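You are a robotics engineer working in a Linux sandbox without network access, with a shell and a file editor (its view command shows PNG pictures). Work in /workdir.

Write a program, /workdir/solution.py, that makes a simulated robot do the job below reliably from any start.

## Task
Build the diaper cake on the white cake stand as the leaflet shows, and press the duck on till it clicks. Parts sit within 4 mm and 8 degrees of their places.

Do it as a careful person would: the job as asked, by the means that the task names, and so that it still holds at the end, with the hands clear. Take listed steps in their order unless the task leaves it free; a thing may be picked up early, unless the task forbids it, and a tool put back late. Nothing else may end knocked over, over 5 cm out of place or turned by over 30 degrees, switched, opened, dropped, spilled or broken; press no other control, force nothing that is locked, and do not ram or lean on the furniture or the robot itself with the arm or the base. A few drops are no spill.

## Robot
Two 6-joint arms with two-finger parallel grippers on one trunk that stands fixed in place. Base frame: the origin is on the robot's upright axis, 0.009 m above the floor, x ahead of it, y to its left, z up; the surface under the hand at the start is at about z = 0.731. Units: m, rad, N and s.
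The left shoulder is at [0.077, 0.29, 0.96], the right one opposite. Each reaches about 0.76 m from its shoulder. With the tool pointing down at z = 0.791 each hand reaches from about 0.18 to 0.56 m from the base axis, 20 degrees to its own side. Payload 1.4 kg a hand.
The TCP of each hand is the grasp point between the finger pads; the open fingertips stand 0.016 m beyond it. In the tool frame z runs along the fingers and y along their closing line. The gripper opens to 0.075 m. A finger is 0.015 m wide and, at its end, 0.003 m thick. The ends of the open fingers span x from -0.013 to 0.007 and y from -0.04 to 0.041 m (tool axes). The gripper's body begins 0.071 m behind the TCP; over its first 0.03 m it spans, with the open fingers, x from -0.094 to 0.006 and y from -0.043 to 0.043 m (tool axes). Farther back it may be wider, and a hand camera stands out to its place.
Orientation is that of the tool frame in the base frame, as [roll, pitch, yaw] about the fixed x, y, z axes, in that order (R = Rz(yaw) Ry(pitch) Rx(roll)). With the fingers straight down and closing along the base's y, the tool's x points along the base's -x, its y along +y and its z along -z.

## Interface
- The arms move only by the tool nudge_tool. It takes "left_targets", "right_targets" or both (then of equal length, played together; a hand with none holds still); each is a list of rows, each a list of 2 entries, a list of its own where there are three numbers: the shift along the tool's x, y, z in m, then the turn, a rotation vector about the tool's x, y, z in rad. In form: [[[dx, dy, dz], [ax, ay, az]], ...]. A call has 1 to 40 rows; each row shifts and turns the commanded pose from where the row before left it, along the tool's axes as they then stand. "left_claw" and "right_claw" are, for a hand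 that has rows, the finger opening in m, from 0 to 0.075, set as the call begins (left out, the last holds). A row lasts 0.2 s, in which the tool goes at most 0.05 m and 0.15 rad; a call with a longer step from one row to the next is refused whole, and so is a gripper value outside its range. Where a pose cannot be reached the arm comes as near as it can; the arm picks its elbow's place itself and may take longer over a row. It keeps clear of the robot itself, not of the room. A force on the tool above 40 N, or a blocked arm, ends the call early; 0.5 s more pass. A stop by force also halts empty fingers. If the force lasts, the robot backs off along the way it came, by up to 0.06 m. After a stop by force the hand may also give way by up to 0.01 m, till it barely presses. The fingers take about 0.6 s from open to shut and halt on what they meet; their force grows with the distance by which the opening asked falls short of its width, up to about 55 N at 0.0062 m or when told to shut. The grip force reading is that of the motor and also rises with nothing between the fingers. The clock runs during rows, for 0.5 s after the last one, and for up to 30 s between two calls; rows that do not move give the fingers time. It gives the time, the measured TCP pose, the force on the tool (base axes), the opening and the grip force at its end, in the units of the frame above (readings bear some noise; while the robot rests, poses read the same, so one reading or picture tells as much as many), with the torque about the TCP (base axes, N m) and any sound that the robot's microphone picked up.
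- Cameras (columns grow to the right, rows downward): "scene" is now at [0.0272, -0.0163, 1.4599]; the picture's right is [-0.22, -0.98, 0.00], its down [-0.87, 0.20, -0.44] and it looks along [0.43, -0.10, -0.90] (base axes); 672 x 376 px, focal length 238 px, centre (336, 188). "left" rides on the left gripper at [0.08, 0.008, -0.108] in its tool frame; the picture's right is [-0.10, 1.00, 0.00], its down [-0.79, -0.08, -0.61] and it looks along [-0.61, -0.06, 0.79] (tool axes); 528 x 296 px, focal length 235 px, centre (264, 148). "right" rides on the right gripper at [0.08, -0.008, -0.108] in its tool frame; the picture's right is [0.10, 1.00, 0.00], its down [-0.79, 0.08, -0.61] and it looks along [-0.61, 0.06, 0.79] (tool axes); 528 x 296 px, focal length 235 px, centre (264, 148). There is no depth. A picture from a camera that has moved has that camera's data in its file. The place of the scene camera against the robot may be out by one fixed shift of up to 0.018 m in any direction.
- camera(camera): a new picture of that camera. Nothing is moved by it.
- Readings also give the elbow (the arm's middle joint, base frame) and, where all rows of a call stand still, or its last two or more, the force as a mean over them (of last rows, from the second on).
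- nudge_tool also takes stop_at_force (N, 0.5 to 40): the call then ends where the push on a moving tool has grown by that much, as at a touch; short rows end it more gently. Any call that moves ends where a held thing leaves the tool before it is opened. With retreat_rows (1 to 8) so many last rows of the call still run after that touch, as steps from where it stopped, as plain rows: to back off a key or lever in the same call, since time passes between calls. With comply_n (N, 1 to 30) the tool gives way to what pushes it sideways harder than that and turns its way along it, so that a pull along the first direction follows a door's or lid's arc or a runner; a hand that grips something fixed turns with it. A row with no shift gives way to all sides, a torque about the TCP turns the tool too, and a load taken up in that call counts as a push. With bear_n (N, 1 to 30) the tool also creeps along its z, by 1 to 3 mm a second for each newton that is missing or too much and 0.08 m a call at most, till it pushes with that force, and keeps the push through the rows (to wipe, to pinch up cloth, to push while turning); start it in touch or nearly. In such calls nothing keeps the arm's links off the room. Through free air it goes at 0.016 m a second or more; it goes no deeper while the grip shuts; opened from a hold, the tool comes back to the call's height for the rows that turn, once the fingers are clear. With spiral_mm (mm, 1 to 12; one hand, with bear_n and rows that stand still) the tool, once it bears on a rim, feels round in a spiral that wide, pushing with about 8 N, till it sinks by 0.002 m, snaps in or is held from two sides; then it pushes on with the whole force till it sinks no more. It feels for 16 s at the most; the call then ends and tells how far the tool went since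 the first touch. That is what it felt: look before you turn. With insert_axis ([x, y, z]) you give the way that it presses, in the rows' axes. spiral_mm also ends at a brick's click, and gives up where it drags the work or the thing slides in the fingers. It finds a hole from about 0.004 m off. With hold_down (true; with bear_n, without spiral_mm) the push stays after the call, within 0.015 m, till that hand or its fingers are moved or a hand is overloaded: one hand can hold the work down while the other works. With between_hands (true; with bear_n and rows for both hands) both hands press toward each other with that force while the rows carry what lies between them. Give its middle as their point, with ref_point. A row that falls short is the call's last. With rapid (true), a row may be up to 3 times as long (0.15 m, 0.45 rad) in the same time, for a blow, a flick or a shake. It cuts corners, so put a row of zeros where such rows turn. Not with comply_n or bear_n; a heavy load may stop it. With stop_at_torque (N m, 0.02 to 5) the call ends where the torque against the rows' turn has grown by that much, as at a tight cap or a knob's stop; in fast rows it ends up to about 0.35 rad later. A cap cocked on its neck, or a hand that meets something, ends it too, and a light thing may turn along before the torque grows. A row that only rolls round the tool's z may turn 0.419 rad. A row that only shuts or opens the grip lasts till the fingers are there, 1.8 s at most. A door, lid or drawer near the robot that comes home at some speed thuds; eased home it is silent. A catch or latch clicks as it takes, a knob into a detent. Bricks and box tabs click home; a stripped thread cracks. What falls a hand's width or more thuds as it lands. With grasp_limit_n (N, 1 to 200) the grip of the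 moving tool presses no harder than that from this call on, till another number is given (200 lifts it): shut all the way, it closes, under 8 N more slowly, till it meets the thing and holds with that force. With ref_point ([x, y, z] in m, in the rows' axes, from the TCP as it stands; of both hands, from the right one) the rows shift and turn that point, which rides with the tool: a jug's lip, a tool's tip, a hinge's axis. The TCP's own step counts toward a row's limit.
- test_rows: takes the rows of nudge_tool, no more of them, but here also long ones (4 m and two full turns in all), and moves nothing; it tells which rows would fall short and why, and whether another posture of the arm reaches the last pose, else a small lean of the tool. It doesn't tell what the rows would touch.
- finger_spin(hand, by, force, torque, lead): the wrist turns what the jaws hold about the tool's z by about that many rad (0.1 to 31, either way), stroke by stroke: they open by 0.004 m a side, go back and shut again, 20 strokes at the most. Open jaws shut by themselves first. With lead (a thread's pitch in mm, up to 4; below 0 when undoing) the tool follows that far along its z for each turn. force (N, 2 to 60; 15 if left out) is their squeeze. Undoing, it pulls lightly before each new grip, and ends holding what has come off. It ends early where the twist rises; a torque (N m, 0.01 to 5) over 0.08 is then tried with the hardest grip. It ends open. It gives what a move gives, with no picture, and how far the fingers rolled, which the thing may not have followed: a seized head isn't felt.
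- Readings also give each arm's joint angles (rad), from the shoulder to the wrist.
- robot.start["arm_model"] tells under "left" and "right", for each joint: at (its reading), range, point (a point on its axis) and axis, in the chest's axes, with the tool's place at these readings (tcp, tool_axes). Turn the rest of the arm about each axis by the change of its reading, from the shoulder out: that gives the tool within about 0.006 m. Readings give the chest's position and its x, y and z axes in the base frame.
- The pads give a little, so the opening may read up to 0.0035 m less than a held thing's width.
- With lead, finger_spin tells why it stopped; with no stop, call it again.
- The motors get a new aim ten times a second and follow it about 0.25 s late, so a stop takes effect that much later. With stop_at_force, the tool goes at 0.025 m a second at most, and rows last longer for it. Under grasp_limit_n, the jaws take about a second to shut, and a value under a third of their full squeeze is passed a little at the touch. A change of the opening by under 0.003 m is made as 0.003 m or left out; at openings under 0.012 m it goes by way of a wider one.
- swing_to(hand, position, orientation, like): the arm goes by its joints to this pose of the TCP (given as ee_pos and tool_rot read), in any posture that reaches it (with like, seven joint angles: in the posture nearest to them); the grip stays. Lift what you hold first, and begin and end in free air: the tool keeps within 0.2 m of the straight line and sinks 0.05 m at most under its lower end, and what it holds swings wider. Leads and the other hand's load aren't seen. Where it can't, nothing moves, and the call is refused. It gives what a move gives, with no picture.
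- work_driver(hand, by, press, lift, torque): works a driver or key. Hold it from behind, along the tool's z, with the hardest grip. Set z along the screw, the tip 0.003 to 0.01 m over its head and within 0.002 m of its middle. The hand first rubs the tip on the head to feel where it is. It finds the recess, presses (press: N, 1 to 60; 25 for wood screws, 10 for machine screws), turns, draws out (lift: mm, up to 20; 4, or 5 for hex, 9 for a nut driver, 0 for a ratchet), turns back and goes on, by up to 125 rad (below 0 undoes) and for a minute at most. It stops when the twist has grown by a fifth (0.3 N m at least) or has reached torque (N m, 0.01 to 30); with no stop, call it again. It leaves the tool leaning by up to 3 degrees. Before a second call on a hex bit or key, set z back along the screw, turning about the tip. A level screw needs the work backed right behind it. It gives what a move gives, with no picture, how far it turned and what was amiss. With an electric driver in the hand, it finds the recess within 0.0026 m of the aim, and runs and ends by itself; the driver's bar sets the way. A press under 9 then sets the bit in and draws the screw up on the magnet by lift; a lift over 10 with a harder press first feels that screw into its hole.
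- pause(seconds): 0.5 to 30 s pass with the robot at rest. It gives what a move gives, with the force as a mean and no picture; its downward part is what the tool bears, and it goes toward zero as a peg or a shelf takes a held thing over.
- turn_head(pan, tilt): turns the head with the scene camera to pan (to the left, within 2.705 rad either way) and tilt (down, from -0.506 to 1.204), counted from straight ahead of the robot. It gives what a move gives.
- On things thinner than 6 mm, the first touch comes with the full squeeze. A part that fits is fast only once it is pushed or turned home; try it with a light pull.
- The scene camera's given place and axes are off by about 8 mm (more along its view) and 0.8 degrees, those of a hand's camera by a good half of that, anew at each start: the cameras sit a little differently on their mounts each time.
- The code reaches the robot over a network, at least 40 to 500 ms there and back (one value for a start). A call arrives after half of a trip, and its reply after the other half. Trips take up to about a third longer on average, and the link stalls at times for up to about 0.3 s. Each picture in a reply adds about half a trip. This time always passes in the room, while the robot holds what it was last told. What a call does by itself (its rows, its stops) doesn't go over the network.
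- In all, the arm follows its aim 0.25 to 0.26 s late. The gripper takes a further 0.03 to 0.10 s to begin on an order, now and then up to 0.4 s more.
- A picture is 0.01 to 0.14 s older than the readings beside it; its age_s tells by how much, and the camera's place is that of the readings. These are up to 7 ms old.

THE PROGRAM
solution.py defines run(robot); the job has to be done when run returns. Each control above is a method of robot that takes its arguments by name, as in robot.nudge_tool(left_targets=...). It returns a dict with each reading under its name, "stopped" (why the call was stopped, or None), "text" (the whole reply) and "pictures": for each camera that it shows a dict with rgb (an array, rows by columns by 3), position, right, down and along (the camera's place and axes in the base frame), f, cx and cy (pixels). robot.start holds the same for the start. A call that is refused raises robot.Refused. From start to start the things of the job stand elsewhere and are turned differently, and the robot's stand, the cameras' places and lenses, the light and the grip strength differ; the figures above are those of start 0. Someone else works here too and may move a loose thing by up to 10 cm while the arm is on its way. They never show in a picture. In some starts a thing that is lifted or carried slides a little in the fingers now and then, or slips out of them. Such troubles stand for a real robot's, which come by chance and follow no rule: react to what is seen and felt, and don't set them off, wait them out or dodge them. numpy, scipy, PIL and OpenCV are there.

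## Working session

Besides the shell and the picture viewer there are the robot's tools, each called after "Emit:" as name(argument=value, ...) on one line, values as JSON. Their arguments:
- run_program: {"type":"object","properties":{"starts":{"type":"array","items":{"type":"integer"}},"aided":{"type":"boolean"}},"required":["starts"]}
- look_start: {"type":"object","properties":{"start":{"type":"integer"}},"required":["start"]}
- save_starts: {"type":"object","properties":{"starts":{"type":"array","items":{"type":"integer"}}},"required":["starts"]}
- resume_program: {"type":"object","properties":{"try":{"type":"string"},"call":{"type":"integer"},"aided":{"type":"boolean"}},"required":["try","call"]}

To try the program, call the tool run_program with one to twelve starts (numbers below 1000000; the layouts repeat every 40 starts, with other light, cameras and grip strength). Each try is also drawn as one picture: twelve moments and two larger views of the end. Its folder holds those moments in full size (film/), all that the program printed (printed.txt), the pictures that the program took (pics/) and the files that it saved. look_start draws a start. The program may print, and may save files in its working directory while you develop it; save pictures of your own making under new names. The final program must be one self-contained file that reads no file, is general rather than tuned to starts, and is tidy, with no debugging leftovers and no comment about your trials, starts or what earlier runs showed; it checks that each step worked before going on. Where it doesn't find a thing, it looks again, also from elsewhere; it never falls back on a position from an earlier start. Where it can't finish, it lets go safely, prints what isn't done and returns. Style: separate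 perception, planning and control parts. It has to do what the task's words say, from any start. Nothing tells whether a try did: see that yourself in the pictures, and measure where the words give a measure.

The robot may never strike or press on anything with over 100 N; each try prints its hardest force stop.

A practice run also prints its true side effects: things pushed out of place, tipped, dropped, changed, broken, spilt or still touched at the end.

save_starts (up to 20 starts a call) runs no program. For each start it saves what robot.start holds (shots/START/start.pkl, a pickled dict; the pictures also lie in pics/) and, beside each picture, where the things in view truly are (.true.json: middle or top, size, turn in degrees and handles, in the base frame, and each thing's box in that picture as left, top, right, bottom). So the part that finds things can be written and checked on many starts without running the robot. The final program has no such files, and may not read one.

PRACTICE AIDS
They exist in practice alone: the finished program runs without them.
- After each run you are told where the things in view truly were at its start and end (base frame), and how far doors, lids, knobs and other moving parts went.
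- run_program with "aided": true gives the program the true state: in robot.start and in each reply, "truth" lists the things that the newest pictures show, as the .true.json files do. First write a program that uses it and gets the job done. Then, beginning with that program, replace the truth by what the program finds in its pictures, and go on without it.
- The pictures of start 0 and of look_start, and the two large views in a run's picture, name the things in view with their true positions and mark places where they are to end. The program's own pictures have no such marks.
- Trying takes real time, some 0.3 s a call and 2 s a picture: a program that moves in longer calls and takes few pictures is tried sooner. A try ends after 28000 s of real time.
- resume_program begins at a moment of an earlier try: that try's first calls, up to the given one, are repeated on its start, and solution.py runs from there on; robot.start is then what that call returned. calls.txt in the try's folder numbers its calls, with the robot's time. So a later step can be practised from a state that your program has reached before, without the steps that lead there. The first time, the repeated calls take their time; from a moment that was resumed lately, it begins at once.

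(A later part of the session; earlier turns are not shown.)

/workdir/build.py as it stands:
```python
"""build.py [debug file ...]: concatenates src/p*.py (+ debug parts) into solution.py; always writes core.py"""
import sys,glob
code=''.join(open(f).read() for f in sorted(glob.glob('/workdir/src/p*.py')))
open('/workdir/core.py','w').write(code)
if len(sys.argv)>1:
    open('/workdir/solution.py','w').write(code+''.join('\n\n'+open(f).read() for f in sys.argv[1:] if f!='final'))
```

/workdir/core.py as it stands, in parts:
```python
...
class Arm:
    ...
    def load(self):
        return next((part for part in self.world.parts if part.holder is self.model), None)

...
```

```bash
cd /workdir && grep -E "FAILED|PICK|PLACE|DRAW|!!" runs/044_start181/trace.txt | cut -c1-130; python - <<'E'
import pickle
log=pickle.load(open('runs/044_start181/log.pkl','rb'))[0];last=None
for i,(n,kw,o) in enumerate(log):
    s=[t['centre'] for t in o.get('truth') or [] if t['name']=='cake stand']
    if s and s!=last: print(i,n,s);last=s
E
grep -B6 -A1 -m1 "out of reach" runs/044_start233/trace.txt | cut -c1-260
```

```text
23 DRAW duck topper [ 783.3 -435.8   17. ] (np.float64(-6.399745943171933), 'right', 0.042)
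44 DRAWN True [ 739.1 -424.    17. ]
44 PICK right duck topper [ 739. -424.   17.] pitch 48 q [-0.2  1.4  0.7  0.2 -0.  -0.1] t=166 cpu=47
47 FAILED the duck topper is no longer where it was
51 PICK right duck topper [ 740. -424.   17.] pitch 48 q [-0.2  1.4  0.7  0.2 -0.  -0.1] t=179 cpu=51
75 PLACE table [ 430. -219.   26.] yaw 180
85 PICK right duck topper [ 429. -187.   17.] pitch 26 q [ 0.6  1.   1.4  1.   0.4 -1. ] t=215 cpu=52
100 PLACE cake [  0.    0.  200.2] yaw 46
130 PICK right duck topper [578. -88. 233.] pitch 48 q [ 0.3  0.6  1.3  0.5 -0.4 -0.4] t=276 cpu=54
144 PLACE table [ 510. -540.    0.] yaw 5
159 FAILED test
161 PICK right duck topper [ 509. -541.   33.] pitch 48 q [-0.6  0.8  1.9 -0.2 -0.5 -0.5] t=313 cpu=56
177 PLACE cake [  0.    0.  200.2] yaw 46
221    !! {'heard': 'snap'}
0 nudge_tool [[0.574, -0.078, 0.84]]
178 nudge_tool [[0.516, -0.064, 0.84]]
179 camera [[0.508, -0.062, 0.84]]
78   glide miss [-0.2  0.6 -7.4] z 229 F [2.1, 0.1, 3.0]
79   glide miss [-0.3  1.  -3.4] z 224 F [2.6, -0.1, 4.3]
80    !! {'heard': 'snap'}
80   glide miss [ 0.6  1.1 -3.3] z 221 F [1.0, -3.2, 11.7]
81   look right all 172 0.87 part 115 0.83 duck t at [  0.3   1.7 230.9] yaw 84 tilt 4.5 est-true [ 0.3 -0.3 -1.1] true yaw 77.0 tilt 2
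82   look left all 375 0.96 part 52 0.77 duck t at [  1.1   1.5 231.3] yaw 84 tilt 4.3 est-true [ 1.1 -0.5 -0.7] true yaw 77.0 tilt 2
83    !! {'right hand out of reach, approached as far as the arm can': "row 1 (row 1: the arm can't take that pose from this posture; short by 0.0 m and 0.07 rad)"}
83 FAILED the right arm did not get there: out of reach
```

```bash
cd /workdir && python build.py final && wc -l solution.py && awk 'length($0)>120' solution.py | head; grep -n -i -E "debug|trial|start [0-9]|run [0-9]|open\(|pickle|truth|imwrite|save" solution.py | head -20; python -m pyflakes solution.py 2>&1 | head; python -c "import solution; print('ok')"
```

```text
2445 solution.py
python3.13: No module named pyflakes
ok
```

```bash
cd /workdir && sed -n 1,700p solution.py
```

```text
"""Builds the diaper cake: band, seven diaper rolls, tier, four terry rolls, duck.

The file has five parts: models, perception, planning, control and the job itself.
Poses are 4 x 4 matrices in a world frame: the base frame, moved up so that the table top is z = 0.
"""
import copy
import functools
import itertools
from typing import Callable, NamedTuple

import cv2
import numpy as np
from scipy import ndimage
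from scipy.optimize import least_squares
from scipy.sparse import csgraph
from scipy.spatial.transform import Rotation

# ======================================================================================
# Models: geometry, the arms and the parts
# ======================================================================================

X, Y, Z = range(3)
DEG = np.pi / 180
SIDES = {'left': 1, 'right': -1}


class Failed(Exception):
    """A step did not work."""


class Slipped(Failed):
    """A part has left the fingers."""


def shift(x=0.0, y=0.0, z=0.0):
    pose = np.zeros(np.broadcast(x, y, z).shape + (4, 4)) + np.eye(4)
    pose[..., 0, 3], pose[..., 1, 3], pose[..., 2, 3] = x, y, z
    return pose


def turn(axis, angle):
    pose = np.zeros(np.shape(angle) + (4, 4)) + np.eye(4)
    i, j = (axis + 1) % 3, (axis + 2) % 3
    pose[..., i, i] = pose[..., j, j] = np.cos(angle)
    pose[..., j, i], pose[..., i, j] = np.sin(angle), -np.sin(angle)
    return pose


def make_pose(position, rotation):
    pose = shift(*position)
    pose[:3, :3] = rotation.as_matrix()
    return pose


def inverse(pose):
    out = pose.copy()
    out[..., :3, :3] = np.swapaxes(pose[..., :3, :3], -1, -2)
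    out[..., :3, 3:] = -out[..., :3, :3] @ pose[..., :3, 3:]
    return out


def carry(pose, points):
    """The points (n x 3), given in the pose's frame, in the frame outside it."""
    return points @ np.swapaxes(pose[..., :3, :3], -1, -2) + pose[..., None, :3, 3]


def displaced(pose, step):
    """The pose shifted by step[:3] and turned about its own origin by step[3:]."""
    out = pose.copy()
    out[:3, :3] = cv2.Rodrigues(np.array(step[3:], float))[0] @ pose[:3, :3]
    out[:3, 3] += step[:3]
    return out


def mirrored(pose):
    """The pose of a symmetric thing as a mirror across y shows it."""
    flip = np.diag([1, -1, 1, 1])
    return flip @ pose @ flip


def rotation_vector(pose):
    return Rotation.from_matrix(pose[..., :3, :3]).as_rotvec()


def length(vectors):
    return np.sqrt(np.sum(np.square(vectors), -1))


def heading(vector):
    return np.arctan2(vector[..., 1], vector[..., 0])


def wrap(angle):
    return (angle + np.pi) % (2 * np.pi) - np.pi


def round_angles(count):
    return np.arange(count) * 2 * np.pi / count


def circle(radius, z, angles):
    return np.stack(np.broadcast_arrays(radius * np.cos(angles), radius * np.sin(angles), z), -1)


def grid(*axes):
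    return np.stack(np.meshgrid(*axes, indexing='ij'), -1).reshape(-1, len(axes)).astype(float)


def pointing(yaw, pitch):
    """Tool orientation with a level closing line; pitch swings the fingers from down to ahead."""
    return turn(Z, yaw) @ turn(Y, np.pi - pitch)


# ---- The arms ----

TABLE_HEIGHT = 0.738  # nominal; the cameras find the true one
JOINT_AXES = (Z, Y, Y, Y, X, Z)
LINKS = shift(*np.array([[.02, 0, 0], [0, 0, .264], [-.06, 0, .245], [0, 0, .074], [0, 0, 0],
                         [.044, 0, .1663]]).T)
JOINT_LOW = np.array([-2.0, -1.5, 0.34, -1.53, -1.5, -2.05])
JOINT_HIGH = np.array([2.0, 2.05, 3.0, 1.53, 1.5, 2.05])
WIDE_OPEN = 0.075


def link_frames(joints):
    """The frames of the six joints and of the tool, from the shoulder."""
    frames, pose = [], np.eye(4)
    for i, axis in enumerate(JOINT_AXES):
        frames.append(pose @ turn(axis, joints[..., i]))
        pose = frames[-1] @ LINKS[i]
    return np.stack(frames + [pose], -3)


def solve_joints(tool):
    """Joint angles for tool poses given from the shoulder; too far a pose gives a straight elbow."""
    wrist = (tool @ inverse(LINKS[5]))[..., :3, 3]
    swing = heading(wrist)
    local = turn(Z, -swing) @ tool
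    slope = np.arctan2(local[..., 0, 2], local[..., 2, 2]) % (2 * np.pi)
    out = length(wrist[..., :2]) - LINKS[0, X, 3] - LINKS[3, Z, 3] * np.sin(slope)
    up = wrist[..., 2] - LINKS[3, Z, 3] * np.cos(slope)
    upper, fore = length(LINKS[1:3, :3, 3])
    bend = np.arccos(np.clip((out ** 2 + up ** 2 - upper ** 2 - fore ** 2) / (2 * upper * fore), -1, 1))
    shoulder = np.arctan2(out, up) - np.arctan2(fore * np.sin(bend), upper + fore * np.cos(bend))
    elbow = bend - np.arctan2(LINKS[2, X, 3], LINKS[2, Z, 3])
    return np.stack([swing, shoulder, elbow, slope - shoulder - elbow,
                     np.arcsin(np.clip(-local[..., 1, 2], -1, 1)),
                     np.arctan2(local[..., 1, 0], local[..., 1, 1])], -1)


def joint_room(joints):
    """How far the nearest joint is from its limit; negative beyond it. A nearly straight elbow
    counts by the little reach that it has left."""
    room = np.minimum(joints - JOINT_LOW, JOINT_HIGH - joints).min(-1)
    bend = joints[..., 2] - JOINT_LOW[2]
    return np.minimum(room, .45 * bend * (abs(bend) + .25))


def ball_row(start, end, radius, count):
    return np.c_[np.linspace(start, end, count), np.full(count, radius)]


def finger_balls():
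    """One finger as balls (x, y, z, radius) in the tool frame, with its pad at y = 0."""
    rows = []
    for z in (.0145, .011, .007, .003, -.002, -.007, -.013, -.019, -.026, -.034, -.043, -.053):
        radius = np.interp(z, (-.055, -.046, -.014, .013), (.0233, .0195, .0065, .003)) / 2
        back = np.interp(z, (-.058, -.044, .0134, .016), (-.085, -.0573, -.009, -.005)) + radius
        front = .0072 - radius
        count = int((front - back) / max(.005, radius)) + 2
        rows.append(ball_row((back, radius, z), (front, radius, z), radius, count))
    corners = [[.004, .0205, -.055, .004], [.0045, .0168, -.046, .0035], [.0045, .0105, -.03, .003]]
    return np.vstack(rows + [corners, ball_row((-.082, .019, -.057), (-.052, .018, -.052), .009, 4)])


FINGER_BALLS = finger_balls()
PALM_BALLS = np.vstack([ball_row((x, -.031, -.075), (x, .031, -.075), .014, 5)
                        for x in np.linspace(-.082, -.006, 6)])
CAMERA_BALLS = np.vstack([ball_row((-.01, 0, -.118), (.07, 0, -.118), .008, 9),
                          ball_row((.087, -.008, -.118), (.087, .008, -.118), .016, 2)])
MOTOR_BALLS = np.vstack([ball_row((-.044, 0, -.11), (-.044, 0, -.185), .034, 4),
                         ball_row((-.086, -.012, -.103), (-.086, .012, -.103), .02, 2)])
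LINK_BALLS = {1: ball_row((0, 0, .1), (0, 0, .264), .042, 5),
              2: ball_row((-.06, 0, .01), (-.06, 0, .245), .036, 7),
              3: ball_row((-.065, 0, .02), (-.065, 0, .074), .038, 2)}
LINK_BALL_COUNT = sum(map(len, LINK_BALLS.values()))
SHELF_BALLS = grid(np.linspace(-.08, .155, 20), np.linspace(-.432, .432, 40), [-.094], [.004])  # z from the shoulders


def body_distance(points):
    """How far points are from the robot's shelf, shoulders and mast, beyond the room it keeps there."""
    x, y, z = points[..., X], abs(points[..., Y]), points[..., Z]
    shelf = length(np.maximum(np.stack([x - .145, y - .42, z - .1], -1), 0)) - .026
    shoulder = np.hypot(np.maximum(np.hypot(x - .06, y - .3) - .05, 0), np.maximum(z - .22, 0)) - .015
    return np.minimum(np.minimum(shelf, shoulder), np.hypot(x + .02, y) - .105)


def hand_pieces(gap):
    """The hand as groups of balls in the tool frame: two fingers, palm, motor, camera."""
    finger = FINGER_BALLS + [0, gap / 2, 0, 0]
    return [finger, finger * [1, -1, 1, 1], PALM_BALLS, MOTOR_BALLS, CAMERA_BALLS]


# ---- The parts ----

WOOD, WHITE, BLUE, YELLOW, ORANGE, TAN, VAGUE = range(7)
PLATE_TOP, DISC_TOP, HUB_TOP, DOWEL_TOP, PEG_TOP = 0.016, 0.021, 0.066, 0.197, 0.210
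ROLL_RADIUS, ROLL_HEIGHT = 0.021, 0.085
TIER_FLOOR = 0.004


class Kind:
    """A part's shape: tubes (inner radius, outer radius, bottom, top, colour) about its z axis
    and eggs (centre, half axes, tilt about y, colour). VAGUE pieces give no outline."""

    def __init__(self, name, count, tubes, eggs=(), roughness=0.0003, rounding=0.0):
        self.name, self.count, self.tubes = name, count, tubes
        self.roughness, self.rounding = roughness, rounding
        self.eggs = [(shift(*centre) @ turn(Y, tilt), np.array(half), colour)
                     for centre, half, tilt, colour in eggs]
        self.radius = max([tube[1] for tube in tubes] + [abs(c[X]) + h[X] for c, h, _, _ in eggs])
        self.height = max([tube[3] for tube in tubes] + [c[Z] + h[Z] for c, h, _, _ in eggs])
        self.size = np.hypot(self.radius, self.height / 2)

    def distance(self, points):
        """Signed distance from the shape of points given in its frame."""
        across, up = np.hypot(points[..., X], points[..., Y]), points[..., Z]
        nearest = np.full(up.shape, np.inf)
        for inner, outer, bottom, top, _ in self.tubes:
            a = np.maximum(across - outer, inner - across) if inner else across - outer
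            b = np.maximum(up - top, bottom - up)
            nearest = np.minimum(nearest, np.where((a > 0) & (b > 0), np.hypot(a, b), np.maximum(a, b)))
        for frame, half, _ in self.eggs:
            unit = carry(inverse(frame), points) / half + 1e-9
            nearest = np.minimum(nearest, length(unit) * (length(unit) - 1) / length(unit / half))
        return nearest


STAND = Kind('cake stand', 1, [(0, .0999, .001, .014, WHITE), (0, .097, .014, PLATE_TOP, WHITE),
                               (0, .07, PLATE_TOP, DISC_TOP, WHITE),
                               (0, .0276, DISC_TOP, .0578, TAN), (0, .025, .0578, HUB_TOP, VAGUE),
                               (0, .008, HUB_TOP, DOWEL_TOP, TAN), (0, .0049, DOWEL_TOP, .2087, TAN)])
BAND = Kind('ribbon band', 1, [(.0728, .0757, 0, .0457, WHITE), (.0757, .0759, .0048, .04, BLUE)])
TIER = Kind('cake tier', 1, [(.0085, .0602, .001, TIER_FLOOR, WHITE), (.0538, .0566, TIER_FLOOR, .0433, WHITE),
                             (.0566, .0568, .0079, .0391, BLUE)])
DIAPER = Kind('diaper roll', 7, [(0, ROLL_RADIUS, 0, .0843, WHITE), (ROLL_RADIUS, .0212, .0398, .0436, TAN)],
              roughness=0.0005, rounding=0.0038)
TERRY = Kind('terry roll', 4, [(0, ROLL_RADIUS, 0, .0843, YELLOW), (ROLL_RADIUS, .0212, .0396, .0439, WHITE)],
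             roughness=0.0005, rounding=0.0038)
DUCK = Kind('duck topper', 1, [(0, .016, 0, .016, BLUE)],
            [((0, 0, .0298), (.0266, .0183, .0159), 0, YELLOW), ((.0119, 0, .0526), (.013,) * 3, 0, YELLOW),
             ((-.0239, 0, .0386), (.0099, .0067, .0049), .695, YELLOW),
             ((.0264, 0, .0508), (.0073, .0065, .0028), 0, ORANGE)])
KINDS = (STAND, BAND, TIER, DUCK, TERRY, DIAPER)
ROLLS, RINGS, PEGGED = (DIAPER, TERRY), (BAND, TIER), (TIER, DUCK)
BOW = -90 * DEG  # where a ring has its bow, in its own frame
# A bow's half width, how far it stands out, the height of its middle and the half height of its ends.
BOW_SIZES = {BAND: (.02575, .003, .02575, .008), TIER: (.0192, .00225, .0265, .006)}

# How things rest on the table when they are not upright.
DUCK_LYING = shift(0, .029, .026) @ turn(Y, -4.6 * DEG) @ turn(X, 106 * DEG)
ROLL_LYING = shift(-ROLL_HEIGHT / 2, 0, ROLL_RADIUS) @ turn(Y, 90 * DEG)


# ======================================================================================
# Perception: one Kalman filter holds the errors of arms and cameras and the parts' poses.
# Each picture corrects it by how far the parts' outlines lie from where they are expected.
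# ======================================================================================

FAR = 9.0  # the depth of what is not modelled


def on_table(spread, yaw=0.0):
    """Uncertainty of a pose that can only slide and turn on its support."""
    return np.array([spread, spread, 0, 0, 0, yaw])


def all_ways(spread, angle):
    return np.repeat([spread, angle], 3)


class Belief:
    """Mean and covariance of all small corrections, in slots of six numbers."""

    def __init__(self):
        self.mean, self.cov = np.zeros(0), np.zeros((0, 0))

    @property
    def state(self):
        return self.mean.copy(), self.cov.copy()

    @state.setter
    def state(self, state):
        self.mean, self.cov = state[0].copy(), state[1].copy()

    def new_slot(self, spread):
        slot = len(self.mean) + np.arange(6)
        self.mean, self.cov = np.pad(self.mean, (0, 6)), np.pad(self.cov, (0, 6))
        self.loosen([slot], spread)
        return slot

    def loosen(self, slots, spread):
        """Allows for one unknown change that all these slots share."""
        for a in slots:
            for b in slots:
                self.cov[a, b] += np.square(spread)

    def restart(self, slot, spread):
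        self.mean[slot] = self.cov[slot] = self.cov[:, slot] = 0
        self.loosen([slot], spread)

    def effect(self, slot, origin, axes=np.eye(3)):
        """The world motion (shift at the world's origin, turn) per unit of each number."""
        motion = np.zeros((6, len(self.mean)))
        motion[:3, slot[:3]] = motion[3:, slot[3:]] = axes
        motion[:3, slot[3:]] = np.cross(origin, axes.T).T
        return motion


class ArmModel:
    """Where an arm truly is, given its readings."""

    def __init__(self, belief, side):
        self.belief, self.side = belief, side
        self.nominal_shoulder = shift(.06, .3 * SIDES[side], .96 - TABLE_HEIGHT)
        self.shoulder_slot = belief.new_slot([.003, .003, .003, .015, .015, 0])
        self.offset_slot = belief.new_slot([.012, .015, .02, .03, .03, .03])
        self.slack_slot = belief.new_slot([.0015, .0007, .0007, .001, .002, .002])
        self.sag_slot = belief.new_slot([0, .006, .006, .01, .01, .01])
        self.tool_slot = belief.new_slot(all_ways(.002, .01))
        self.joints, self.gap = np.zeros(6), WIDE_OPEN
        self.slack = np.zeros(6)  # from -1 to 1: which way each joint moved last
        self.mount = None  # the hand camera in the tool frame
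        self.calibrated = False
        self.setbacks = []  # joint angles at which something went wrong

    @property
    def shoulder(self):
        return displaced(self.nominal_shoulder, self.belief.mean[self.shoulder_slot])

    @property
    def tool_error(self):
        return displaced(np.eye(4), self.belief.mean[self.tool_slot])

    @property
    def tool(self):
        return self.frames(self.joints, self.slack)[6]

    @staticmethod
    def levers(joints):
        """The lever with which the hand's weight turns each joint."""
        frames = link_frames(joints)
        axes = np.stack([frames[..., i, :3, axis] for i, axis in enumerate(JOINT_AXES)], -2)
        arm = carry(frames[..., 6, :, :], np.array([[-.025, 0, -.09]])) - frames[..., :6, :3, 3]
        return axes[..., Y] * arm[..., X] - axes[..., X] * arm[..., Y]

    def loosen(self, spread):
        self.belief.loosen([self.offset_slot], spread)

    def joint_errors(self, joints, slack):
        mean = self.belief.mean
< truncated lines 362-434 >
...property
    def pose(self):
        return self.local if self.holder is None else self.holder.tool @ self.local

    @property
    def middle(self):
        return self.pose[:3] @ [0, 0, self.kind.height / 2, 1]

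    @property
    def doubt(self):
        """How it can have moved unnoticed: between the pads, or on its support."""
        if self.holder:
            return np.array([.006, .0005, .006, .02, .15, .02]) if self.kind is not DUCK else all_ways(.004, .15)
        if self.seat:
            return on_table(.0007 if self.kind in PEGGED else .004, .15 * (self.kind is DUCK))
        return on_table(.012, .15 * (self.pose[Z, Z] < .9 or self.kind is DUCK))

    def effect(self):
        if self.holder is None:
            return self.belief.effect(self.slot, self.middle)
        tool = self.holder.tool
        return self.holder.effect() + self.belief.effect(self.slot, tool[:3, 3], tool[:3, :3])


def soft_step(value):
    return 0.5 + 0.5 * np.tanh(value / 2)


def sample(image, pixels):
    pixels = pixels.astype(np.float32)
    return cv2.remap(image, pixels[..., 0], pixels[..., 1], cv2.INTER_LINEAR, borderMode=cv2.BORDER_REPLICATE)


def classify(rgb, balance):
    """How much each pixel looks like wood, white, blue, yellow and orange. A picture that shows much
    of the table, the warmest large surface, renews its camera's colour balance."""
    red, green, blue = cv2.split(cv2.GaussianBlur(rgb, (0, 0), .7))
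    warmth, tint = (red - blue) / (red + blue + 10), (green - red) / (green + red + 10)
    hue = (warmth - tint) * (abs(warmth + 2 * tint - .04) < .11) * (red > 70)
    table = (hue > .06) & (abs(hue - (.32 - balance @ [1, -1] if balance.any() else np.percentile(hue, 94))) < .11)
    if table.mean() > .1:
        balance[:] = .225 - np.median(warmth[table]), -.095 - np.median(tint[table])
    warmth, tint = warmth + balance[0], tint + balance[1]
    warm = soft_step((warmth - tint - .18) / .025)
    cold = soft_step((tint - warmth - .2) / .03) * soft_step((blue - 55) / 6)
    yellow = warm * soft_step((warmth + 2 * tint - .17) / .015)
    orange = (warm - yellow) * soft_step((-.2 - tint) / .012)
    white = (1 - warm) * (1 - cold) * soft_step((green - 70) / 8) * soft_step((warmth + tint + .19) / .02)
    return np.dstack([warm - yellow - orange, white, cold, yellow, orange]).astype(np.float32)


class View:
    """A picture, its camera and how much each pixel looks like each of the parts' colours."""

    def __init__(self, picture, name, balance, room=None):
        self.name, self.rgb, self.room = name, picture['rgb'].astype(np.float32), room
        self.size = np.array(self.rgb.shape[1::-1])
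        self.focal, self.centre = picture['f'], np.array([picture['cx'] - .5, picture['cy'] - .5])
        axes = Rotation.from_matrix(np.transpose([picture['right'], picture['down'], picture['along']]))
        self.pose = self.told_pose = shift(z=-TABLE_HEIGHT) @ make_pose(picture['position'], axes)
        self.colours = classify(self.rgb, balance)
        self.screen = np.full(self.rgb.shape[:2], FAR, np.float32)  # the depth at which the robot is in the way
        self.support = {}  # by part: how many edges were expected, and the share that was there

    @property
    def eye(self):
        return self.pose[:3, 3]

    @property
    def clear(self):
        return self.screen >= FAR

    def depth(self, points):
        return (points - self.eye) @ self.pose[:3, Z]

    def project(self, points):
        local = (points - self.eye) @ self.pose[:3, :3]
        return self.focal * local[..., :2] / np.maximum(local[..., 2:], 1e-3) + self.centre

    def rays(self, pixels):
        return np.c_[(pixels - self.centre) / self.focal, np.ones(len(pixels))] @ self.pose[:3, :3].T

    def index(self, pixels):
        whole = np.clip(np.rint(pixels), 0, self.size - 1).astype(int)
        return whole[..., 1], whole[..., 0]

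    def shows(self, pixels, depth=FAR):
        return self.screen[self.index(pixels)] >= depth

    def hide(self, pieces):
        """Marks the border, and what lies behind the convex groups of balls, as not to be used."""
        self.screen[:4] = self.screen[-4:] = self.screen[:, :4] = self.screen[:, -4:] = 0
        for balls in pieces:
            balls = balls[self.depth(balls[:, :3]) > balls[:, 3] + .01]
            if len(balls):
                sight = balls[:, :3] - self.eye
                across = np.cross(sight[:, None], circle(1, 0, round_angles(12)) @ self.pose[:3, :3].T)
                rims = (balls[:, None, :3] + across * (balls[:, 3:] / length(across))[..., None]).reshape(-1, 3)
                hull = cv2.convexHull(np.clip(self.project(rims), -9000, 9000).astype(np.int32))
                layer = cv2.fillConvexPoly(self.screen.copy(), hull, float(self.depth(rims).min()))
                self.screen = np.minimum(self.screen, layer)
        self.screen = cv2.erode(self.screen, np.ones((5, 5), np.uint8))


def cast_rays(eye, rays, shapes):
    """Depth and colour of the first of the shapes (kind, pose) that each ray meets."""
    depth, colours = np.full(len(rays), FAR), np.full(len(rays), WOOD)
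    unit = rays / length(rays)[:, None]

    def meet(chosen, entry, met, colour):
        met = met & (entry > 0) & (entry < depth[chosen])
        depth[chosen[met]], colours[chosen[met]] = entry[met], colour

    for kind, pose in shapes:
        middle = pose[:3, 3] + pose[:3, Z] * kind.height / 2 - eye
        chosen = np.flatnonzero(middle @ middle - (unit @ middle) ** 2 < (kind.size + .002) ** 2)
        start, way = (eye - pose[:3, 3]) @ pose[:3, :3], rays[chosen] @ pose[:3, :3] + 1e-12
        flat = way[:, X] ** 2 + way[:, Y] ** 2
        closest = -(way[:, :2] @ start[:2]) / flat
        miss = start[:2] @ start[:2] - closest ** 2 * flat
        for inner, outer, bottom, top, colour in kind.tubes:
            bore, half = np.sqrt(np.maximum(np.square([[inner], [outer]]) - miss, 0) / flat)
            ends = (np.array([[bottom], [top]]) - start[Z]) / way[:, Z]
            entry = np.maximum(closest - half, ends.min(0))
            entry = np.where(abs(entry - closest) < bore, closest + bore, entry)
            meet(chosen, entry, entry < np.minimum(closest + half, ends.max(0)), colour)
        for frame, half, colour in kind.eggs:
            origin, along = (start - frame[:3, 3]) @ frame[:3, :3] / half, way @ frame[:3, :3] / half
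            a, b = np.sum(along ** 2, 1), along @ origin
            root = b * b - a * (origin @ origin - 1)
            meet(chosen, (-b - np.sqrt(abs(root))) / a, root > 0, colour)
    return depth, colours


def outline(kind, eye, spacing):
    """Points and tangents, in the part's frame, of its rims and of its contours from the eye."""
    points, tangents = [], []
    for inner, outer, bottom, top, _ in kind.tubes:
        if np.hypot(outer - inner, top - bottom) < 1.6 * spacing:
            continue
        for radius, z in grid([inner, outer] if inner else [outer], [bottom, top]):
            angles = round_angles(int(2 * np.pi * radius / spacing) + 6)
            points.append(circle(radius, z, angles))
            tangents.append(circle(1, 0, angles + np.pi / 2))
        if length(eye[:2]) > outer:
            heights = np.linspace(bottom, top, int((top - bottom) / spacing) + 3)[1:-1]
            for sign in (1, -1):
                points.append(circle(outer, heights, heading(eye) + sign * np.arccos(outer / length(eye[:2]))))
                tangents.append(np.tile([0, 0, 1.], (len(heights), 1)))
    for frame, half, _ in kind.eggs:
        toward = (eye - frame[:3, 3]) @ frame[:3, :3] / half
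        far = max(length(toward), 1.01)
        plane = np.linalg.svd(toward[None])[2][[1, 2, 0]]
        angles = round_angles(int(2 * np.pi * half.max() / spacing) + 6)
        points.append(carry(frame, (circle(np.sqrt(1 - far ** -2), 0, angles) @ plane + toward / far ** 2) * half))
        tangents.append((circle(1, 0, angles + np.pi / 2) @ plane * half / half.max()) @ frame[:3, :3].T)
    return np.vstack(points), np.vstack(tangents)


class Edges:
    """The edges that a view should show of the shapes, and where it does show them."""

    def __init__(self, view, shapes):
        points, tangents, owner = [], [], []
        for i, (kind, pose) in enumerate(shapes):
            eye = (view.eye - pose[:3, 3]) @ pose[:3, :3]
            spacing = np.clip(3 * length(eye - [0, 0, kind.height / 2]) / view.focal, .002, .006)
            local, along = outline(kind, eye, spacing)
            points.append(carry(pose, local))
            tangents.append(along @ pose[:3, :3].T)
            owner.append(np.full(len(local), i))
        points, tangents, owner = np.vstack(points), np.vstack(tangents), np.concatenate(owner)
        pixels, depth = view.project(points), view.depth(points)
        along = view.project(points + 1e-4 * tangents) - pixels
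        normals = along[:, ::-1] * [1, -1] / (length(along)[:, None] + 1e-12)
        keep = np.flatnonzero((depth > .03) & view.shows(pixels, depth + .015))
        beside = (pixels[keep, None] + np.array([[-1.8], [-.08], [.08], [1.8]]) * normals[keep, None]).reshape(-1, 2)
        rays = view.rays(beside)
        met, colours = cast_rays(view.eye, rays, shapes)
        colours[(colours == WOOD) & ~view.room.shows_table(view.eye, rays) | ~view.shows(beside, met)] = WHITE
        met, colours = met.reshape(-1, 4), colours.reshape(-1, 4)
        clean = (colours[:, 0] == colours[:, 1]) & (colours[:, 2] == colours[:, 3]) & (colours != VAGUE).all(1)
        met, colours = met[:, 1:3], colours[:, 1:3]
        clean &= abs(met.min(1) - depth[keep]) < .005
        clean &= (colours[:, 0] != colours[:, 1]) | (np.ptp(met, axis=1) > .015)
        keep, colours = keep[clean], np.where(colours == TAN, WOOD, colours)[clean]
        self.view, self.owner, self.points, self.depth = view, owner[keep], points[keep], depth[keep]
        self.pixels, self.normals, self.colours = pixels[keep], normals[keep], colours
        self.front = met[clean].argmin(1)
        self.bold = colours[:, 0] != colours[:, 1]
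        # Seen aslant, a rounded rim lies inside the sharp one.
        facing = self.gradient()[:, :3] / length(self.gradient()[:, :3])[:, None]
        slant = np.arcsin(abs(np.sum(facing * np.array([pose[:3, Z] for _, pose in shapes])[self.owner], 1)).clip(0, 1))
        inset = np.array([kind.rounding for kind, _ in shapes])[self.owner] * (np.sin(slant) + np.cos(slant) - 1)
        self.points += facing * (inset * (2 * self.front - 1) * (np.ptp(met[clean], axis=1) > .015))[:, None]
        self.pixels = view.project(self.points)

    def across(self, image, offsets):
        return sample(image, self.pixels[:, None] + offsets[..., None] * self.normals[:, None])

    def find(self, reach):
        """How far along its normal each edge is seen, in pixels, and whether it is seen at all."""
        rows, widest = np.arange(len(self.pixels)), np.ceil(np.max(reach))
        offsets = np.arange(-widest - 2.5, widest + 2.6, .5)

        def sides(profile, lags):
            return [sum(profile[:, 5 + sign * k:len(offsets) - 5 + sign * k] for k in lags) / len(lags)
                    for sign in (-1, 1)]

        before, after = sides(self.across(self.view.colours, offsets), (2, 3, 4, 5))
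        first, second = self.colours.T
        telling = (self.colours != WHITE) | (self.colours.max(1, keepdims=True) == WHITE)  # a true colour says more
        changes = np.stack([(before - after)[rows, :, first], (after - before)[rows, :, second]], 1)
        change = np.sum(changes * (telling / telling.sum(1, keepdims=True))[..., None], 1)
        own = np.where(self.front[:, None] == 0, before[rows, :, first], after[rows, :, second])
        step = length(np.subtract(*sides(self.across(self.view.rgb, offsets), (1, 2, 3))))
        score = change + .5 * own * step / (step + 30) * np.where(self.bold, .4, 1)[:, None]
        relative = offsets[5:-5] / np.reshape(reach, (-1, 1))
        best = np.where(abs(relative) <= 1, score * (1 - .3 * relative ** 2), -1).argmax(1)
        found, fine = offsets[5:-5][best], np.arange(-3, 3.1, .25)
        between = (fine[1:] + fine[:-1]) / 2
        for _ in range(2):
            profile = self.across(self.view.rgb, found[:, None] + fine)
            contrast = profile[:, -9:-4].mean(1) - profile[:, 4:9].mean(1)
            slope = np.maximum(np.einsum('nkc,nc->nk', np.diff(profile, axis=1), contrast), 0)
            weight = slope ** 2 * np.exp(-(between / 2) ** 4)
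            found = found + weight @ between / (weight.sum(1) + 1e-9)
        return found, score[rows, best] > np.where(self.bold, .25, .19)

    def filled(self):
        """Whether the part's own colour is seen just inside each edge."""
        rows = np.arange(len(self.pixels))
        inside = self.across(self.view.colours, 3 * (2.0 * self.front[:, None] - 1))[:, 0]
        return inside[rows, self.colours[rows, self.front]] > .5

    def gradient(self):
        """Pixels that each edge moves along its normal per unit of world motion of its part."""
        view = self.view
        slant = np.sum(self.normals * (self.pixels - view.centre), 1) / view.focal
        pull = (view.focal / self.depth)[:, None] * np.c_[self.normals, -slant] @ view.pose[:3, :3].T
        return np.c_[pull, np.cross(self.points, pull)]


def fit_outlines(belief, view, camera, parts, limit):
    """Corrects the belief by one view. camera() gives the camera's pose and its effect matrix.
    Returns, for each part, how many of its edges were expected and the share that was there."""
    prior, spread = belief.mean.copy(), belief.cov
    roughness = np.array([part.kind.roughness for part in parts])
    for narrowing in (1, .7, .45, .25, .12, .05, 0):
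        view.pose, camera_effect = camera()
        edges = Edges(view, [(part.kind, part.pose) for part in parts])
        if len(edges.owner) < 5:
            belief.mean = prior
            return {part: (0, 0.0) for part in parts}
        gradient, slopes = edges.gradient(), np.zeros((len(edges.owner), len(prior)))
        for i in np.unique(edges.owner):
            slopes[edges.owner == i] = gradient[edges.owner == i] @ (parts[i].effect() - camera_effect)
        noise = np.hypot(.3, roughness[edges.owner] * view.focal / edges.depth)
        doubt = narrowing * np.minimum(3 * np.sqrt(abs(np.sum(slopes @ spread * slopes, 1))), limit)
        offsets, seen = edges.find(np.maximum(doubt, 1.5 + 1.5 * noise))
        crowd = 1 + np.bincount(edges.owner, seen)[edges.owner] / 25
        trust = seen * np.where(edges.bold, 1, .5 / (1 + (doubt / 4) ** 2)) / (crowd * (noise ** 2 + (doubt / 8) ** 2))
        before, left = belief.mean, offsets
        for softness in (2, 1.4, 1, 1):
            weight = trust / (1 + (left / (softness * np.maximum(2 * noise, .4 * doubt))) ** 2) ** 2
            weighted = slopes.T * weight
            cov = np.linalg.solve(np.eye(len(prior)) + spread @ (weighted @ slopes), spread)
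```

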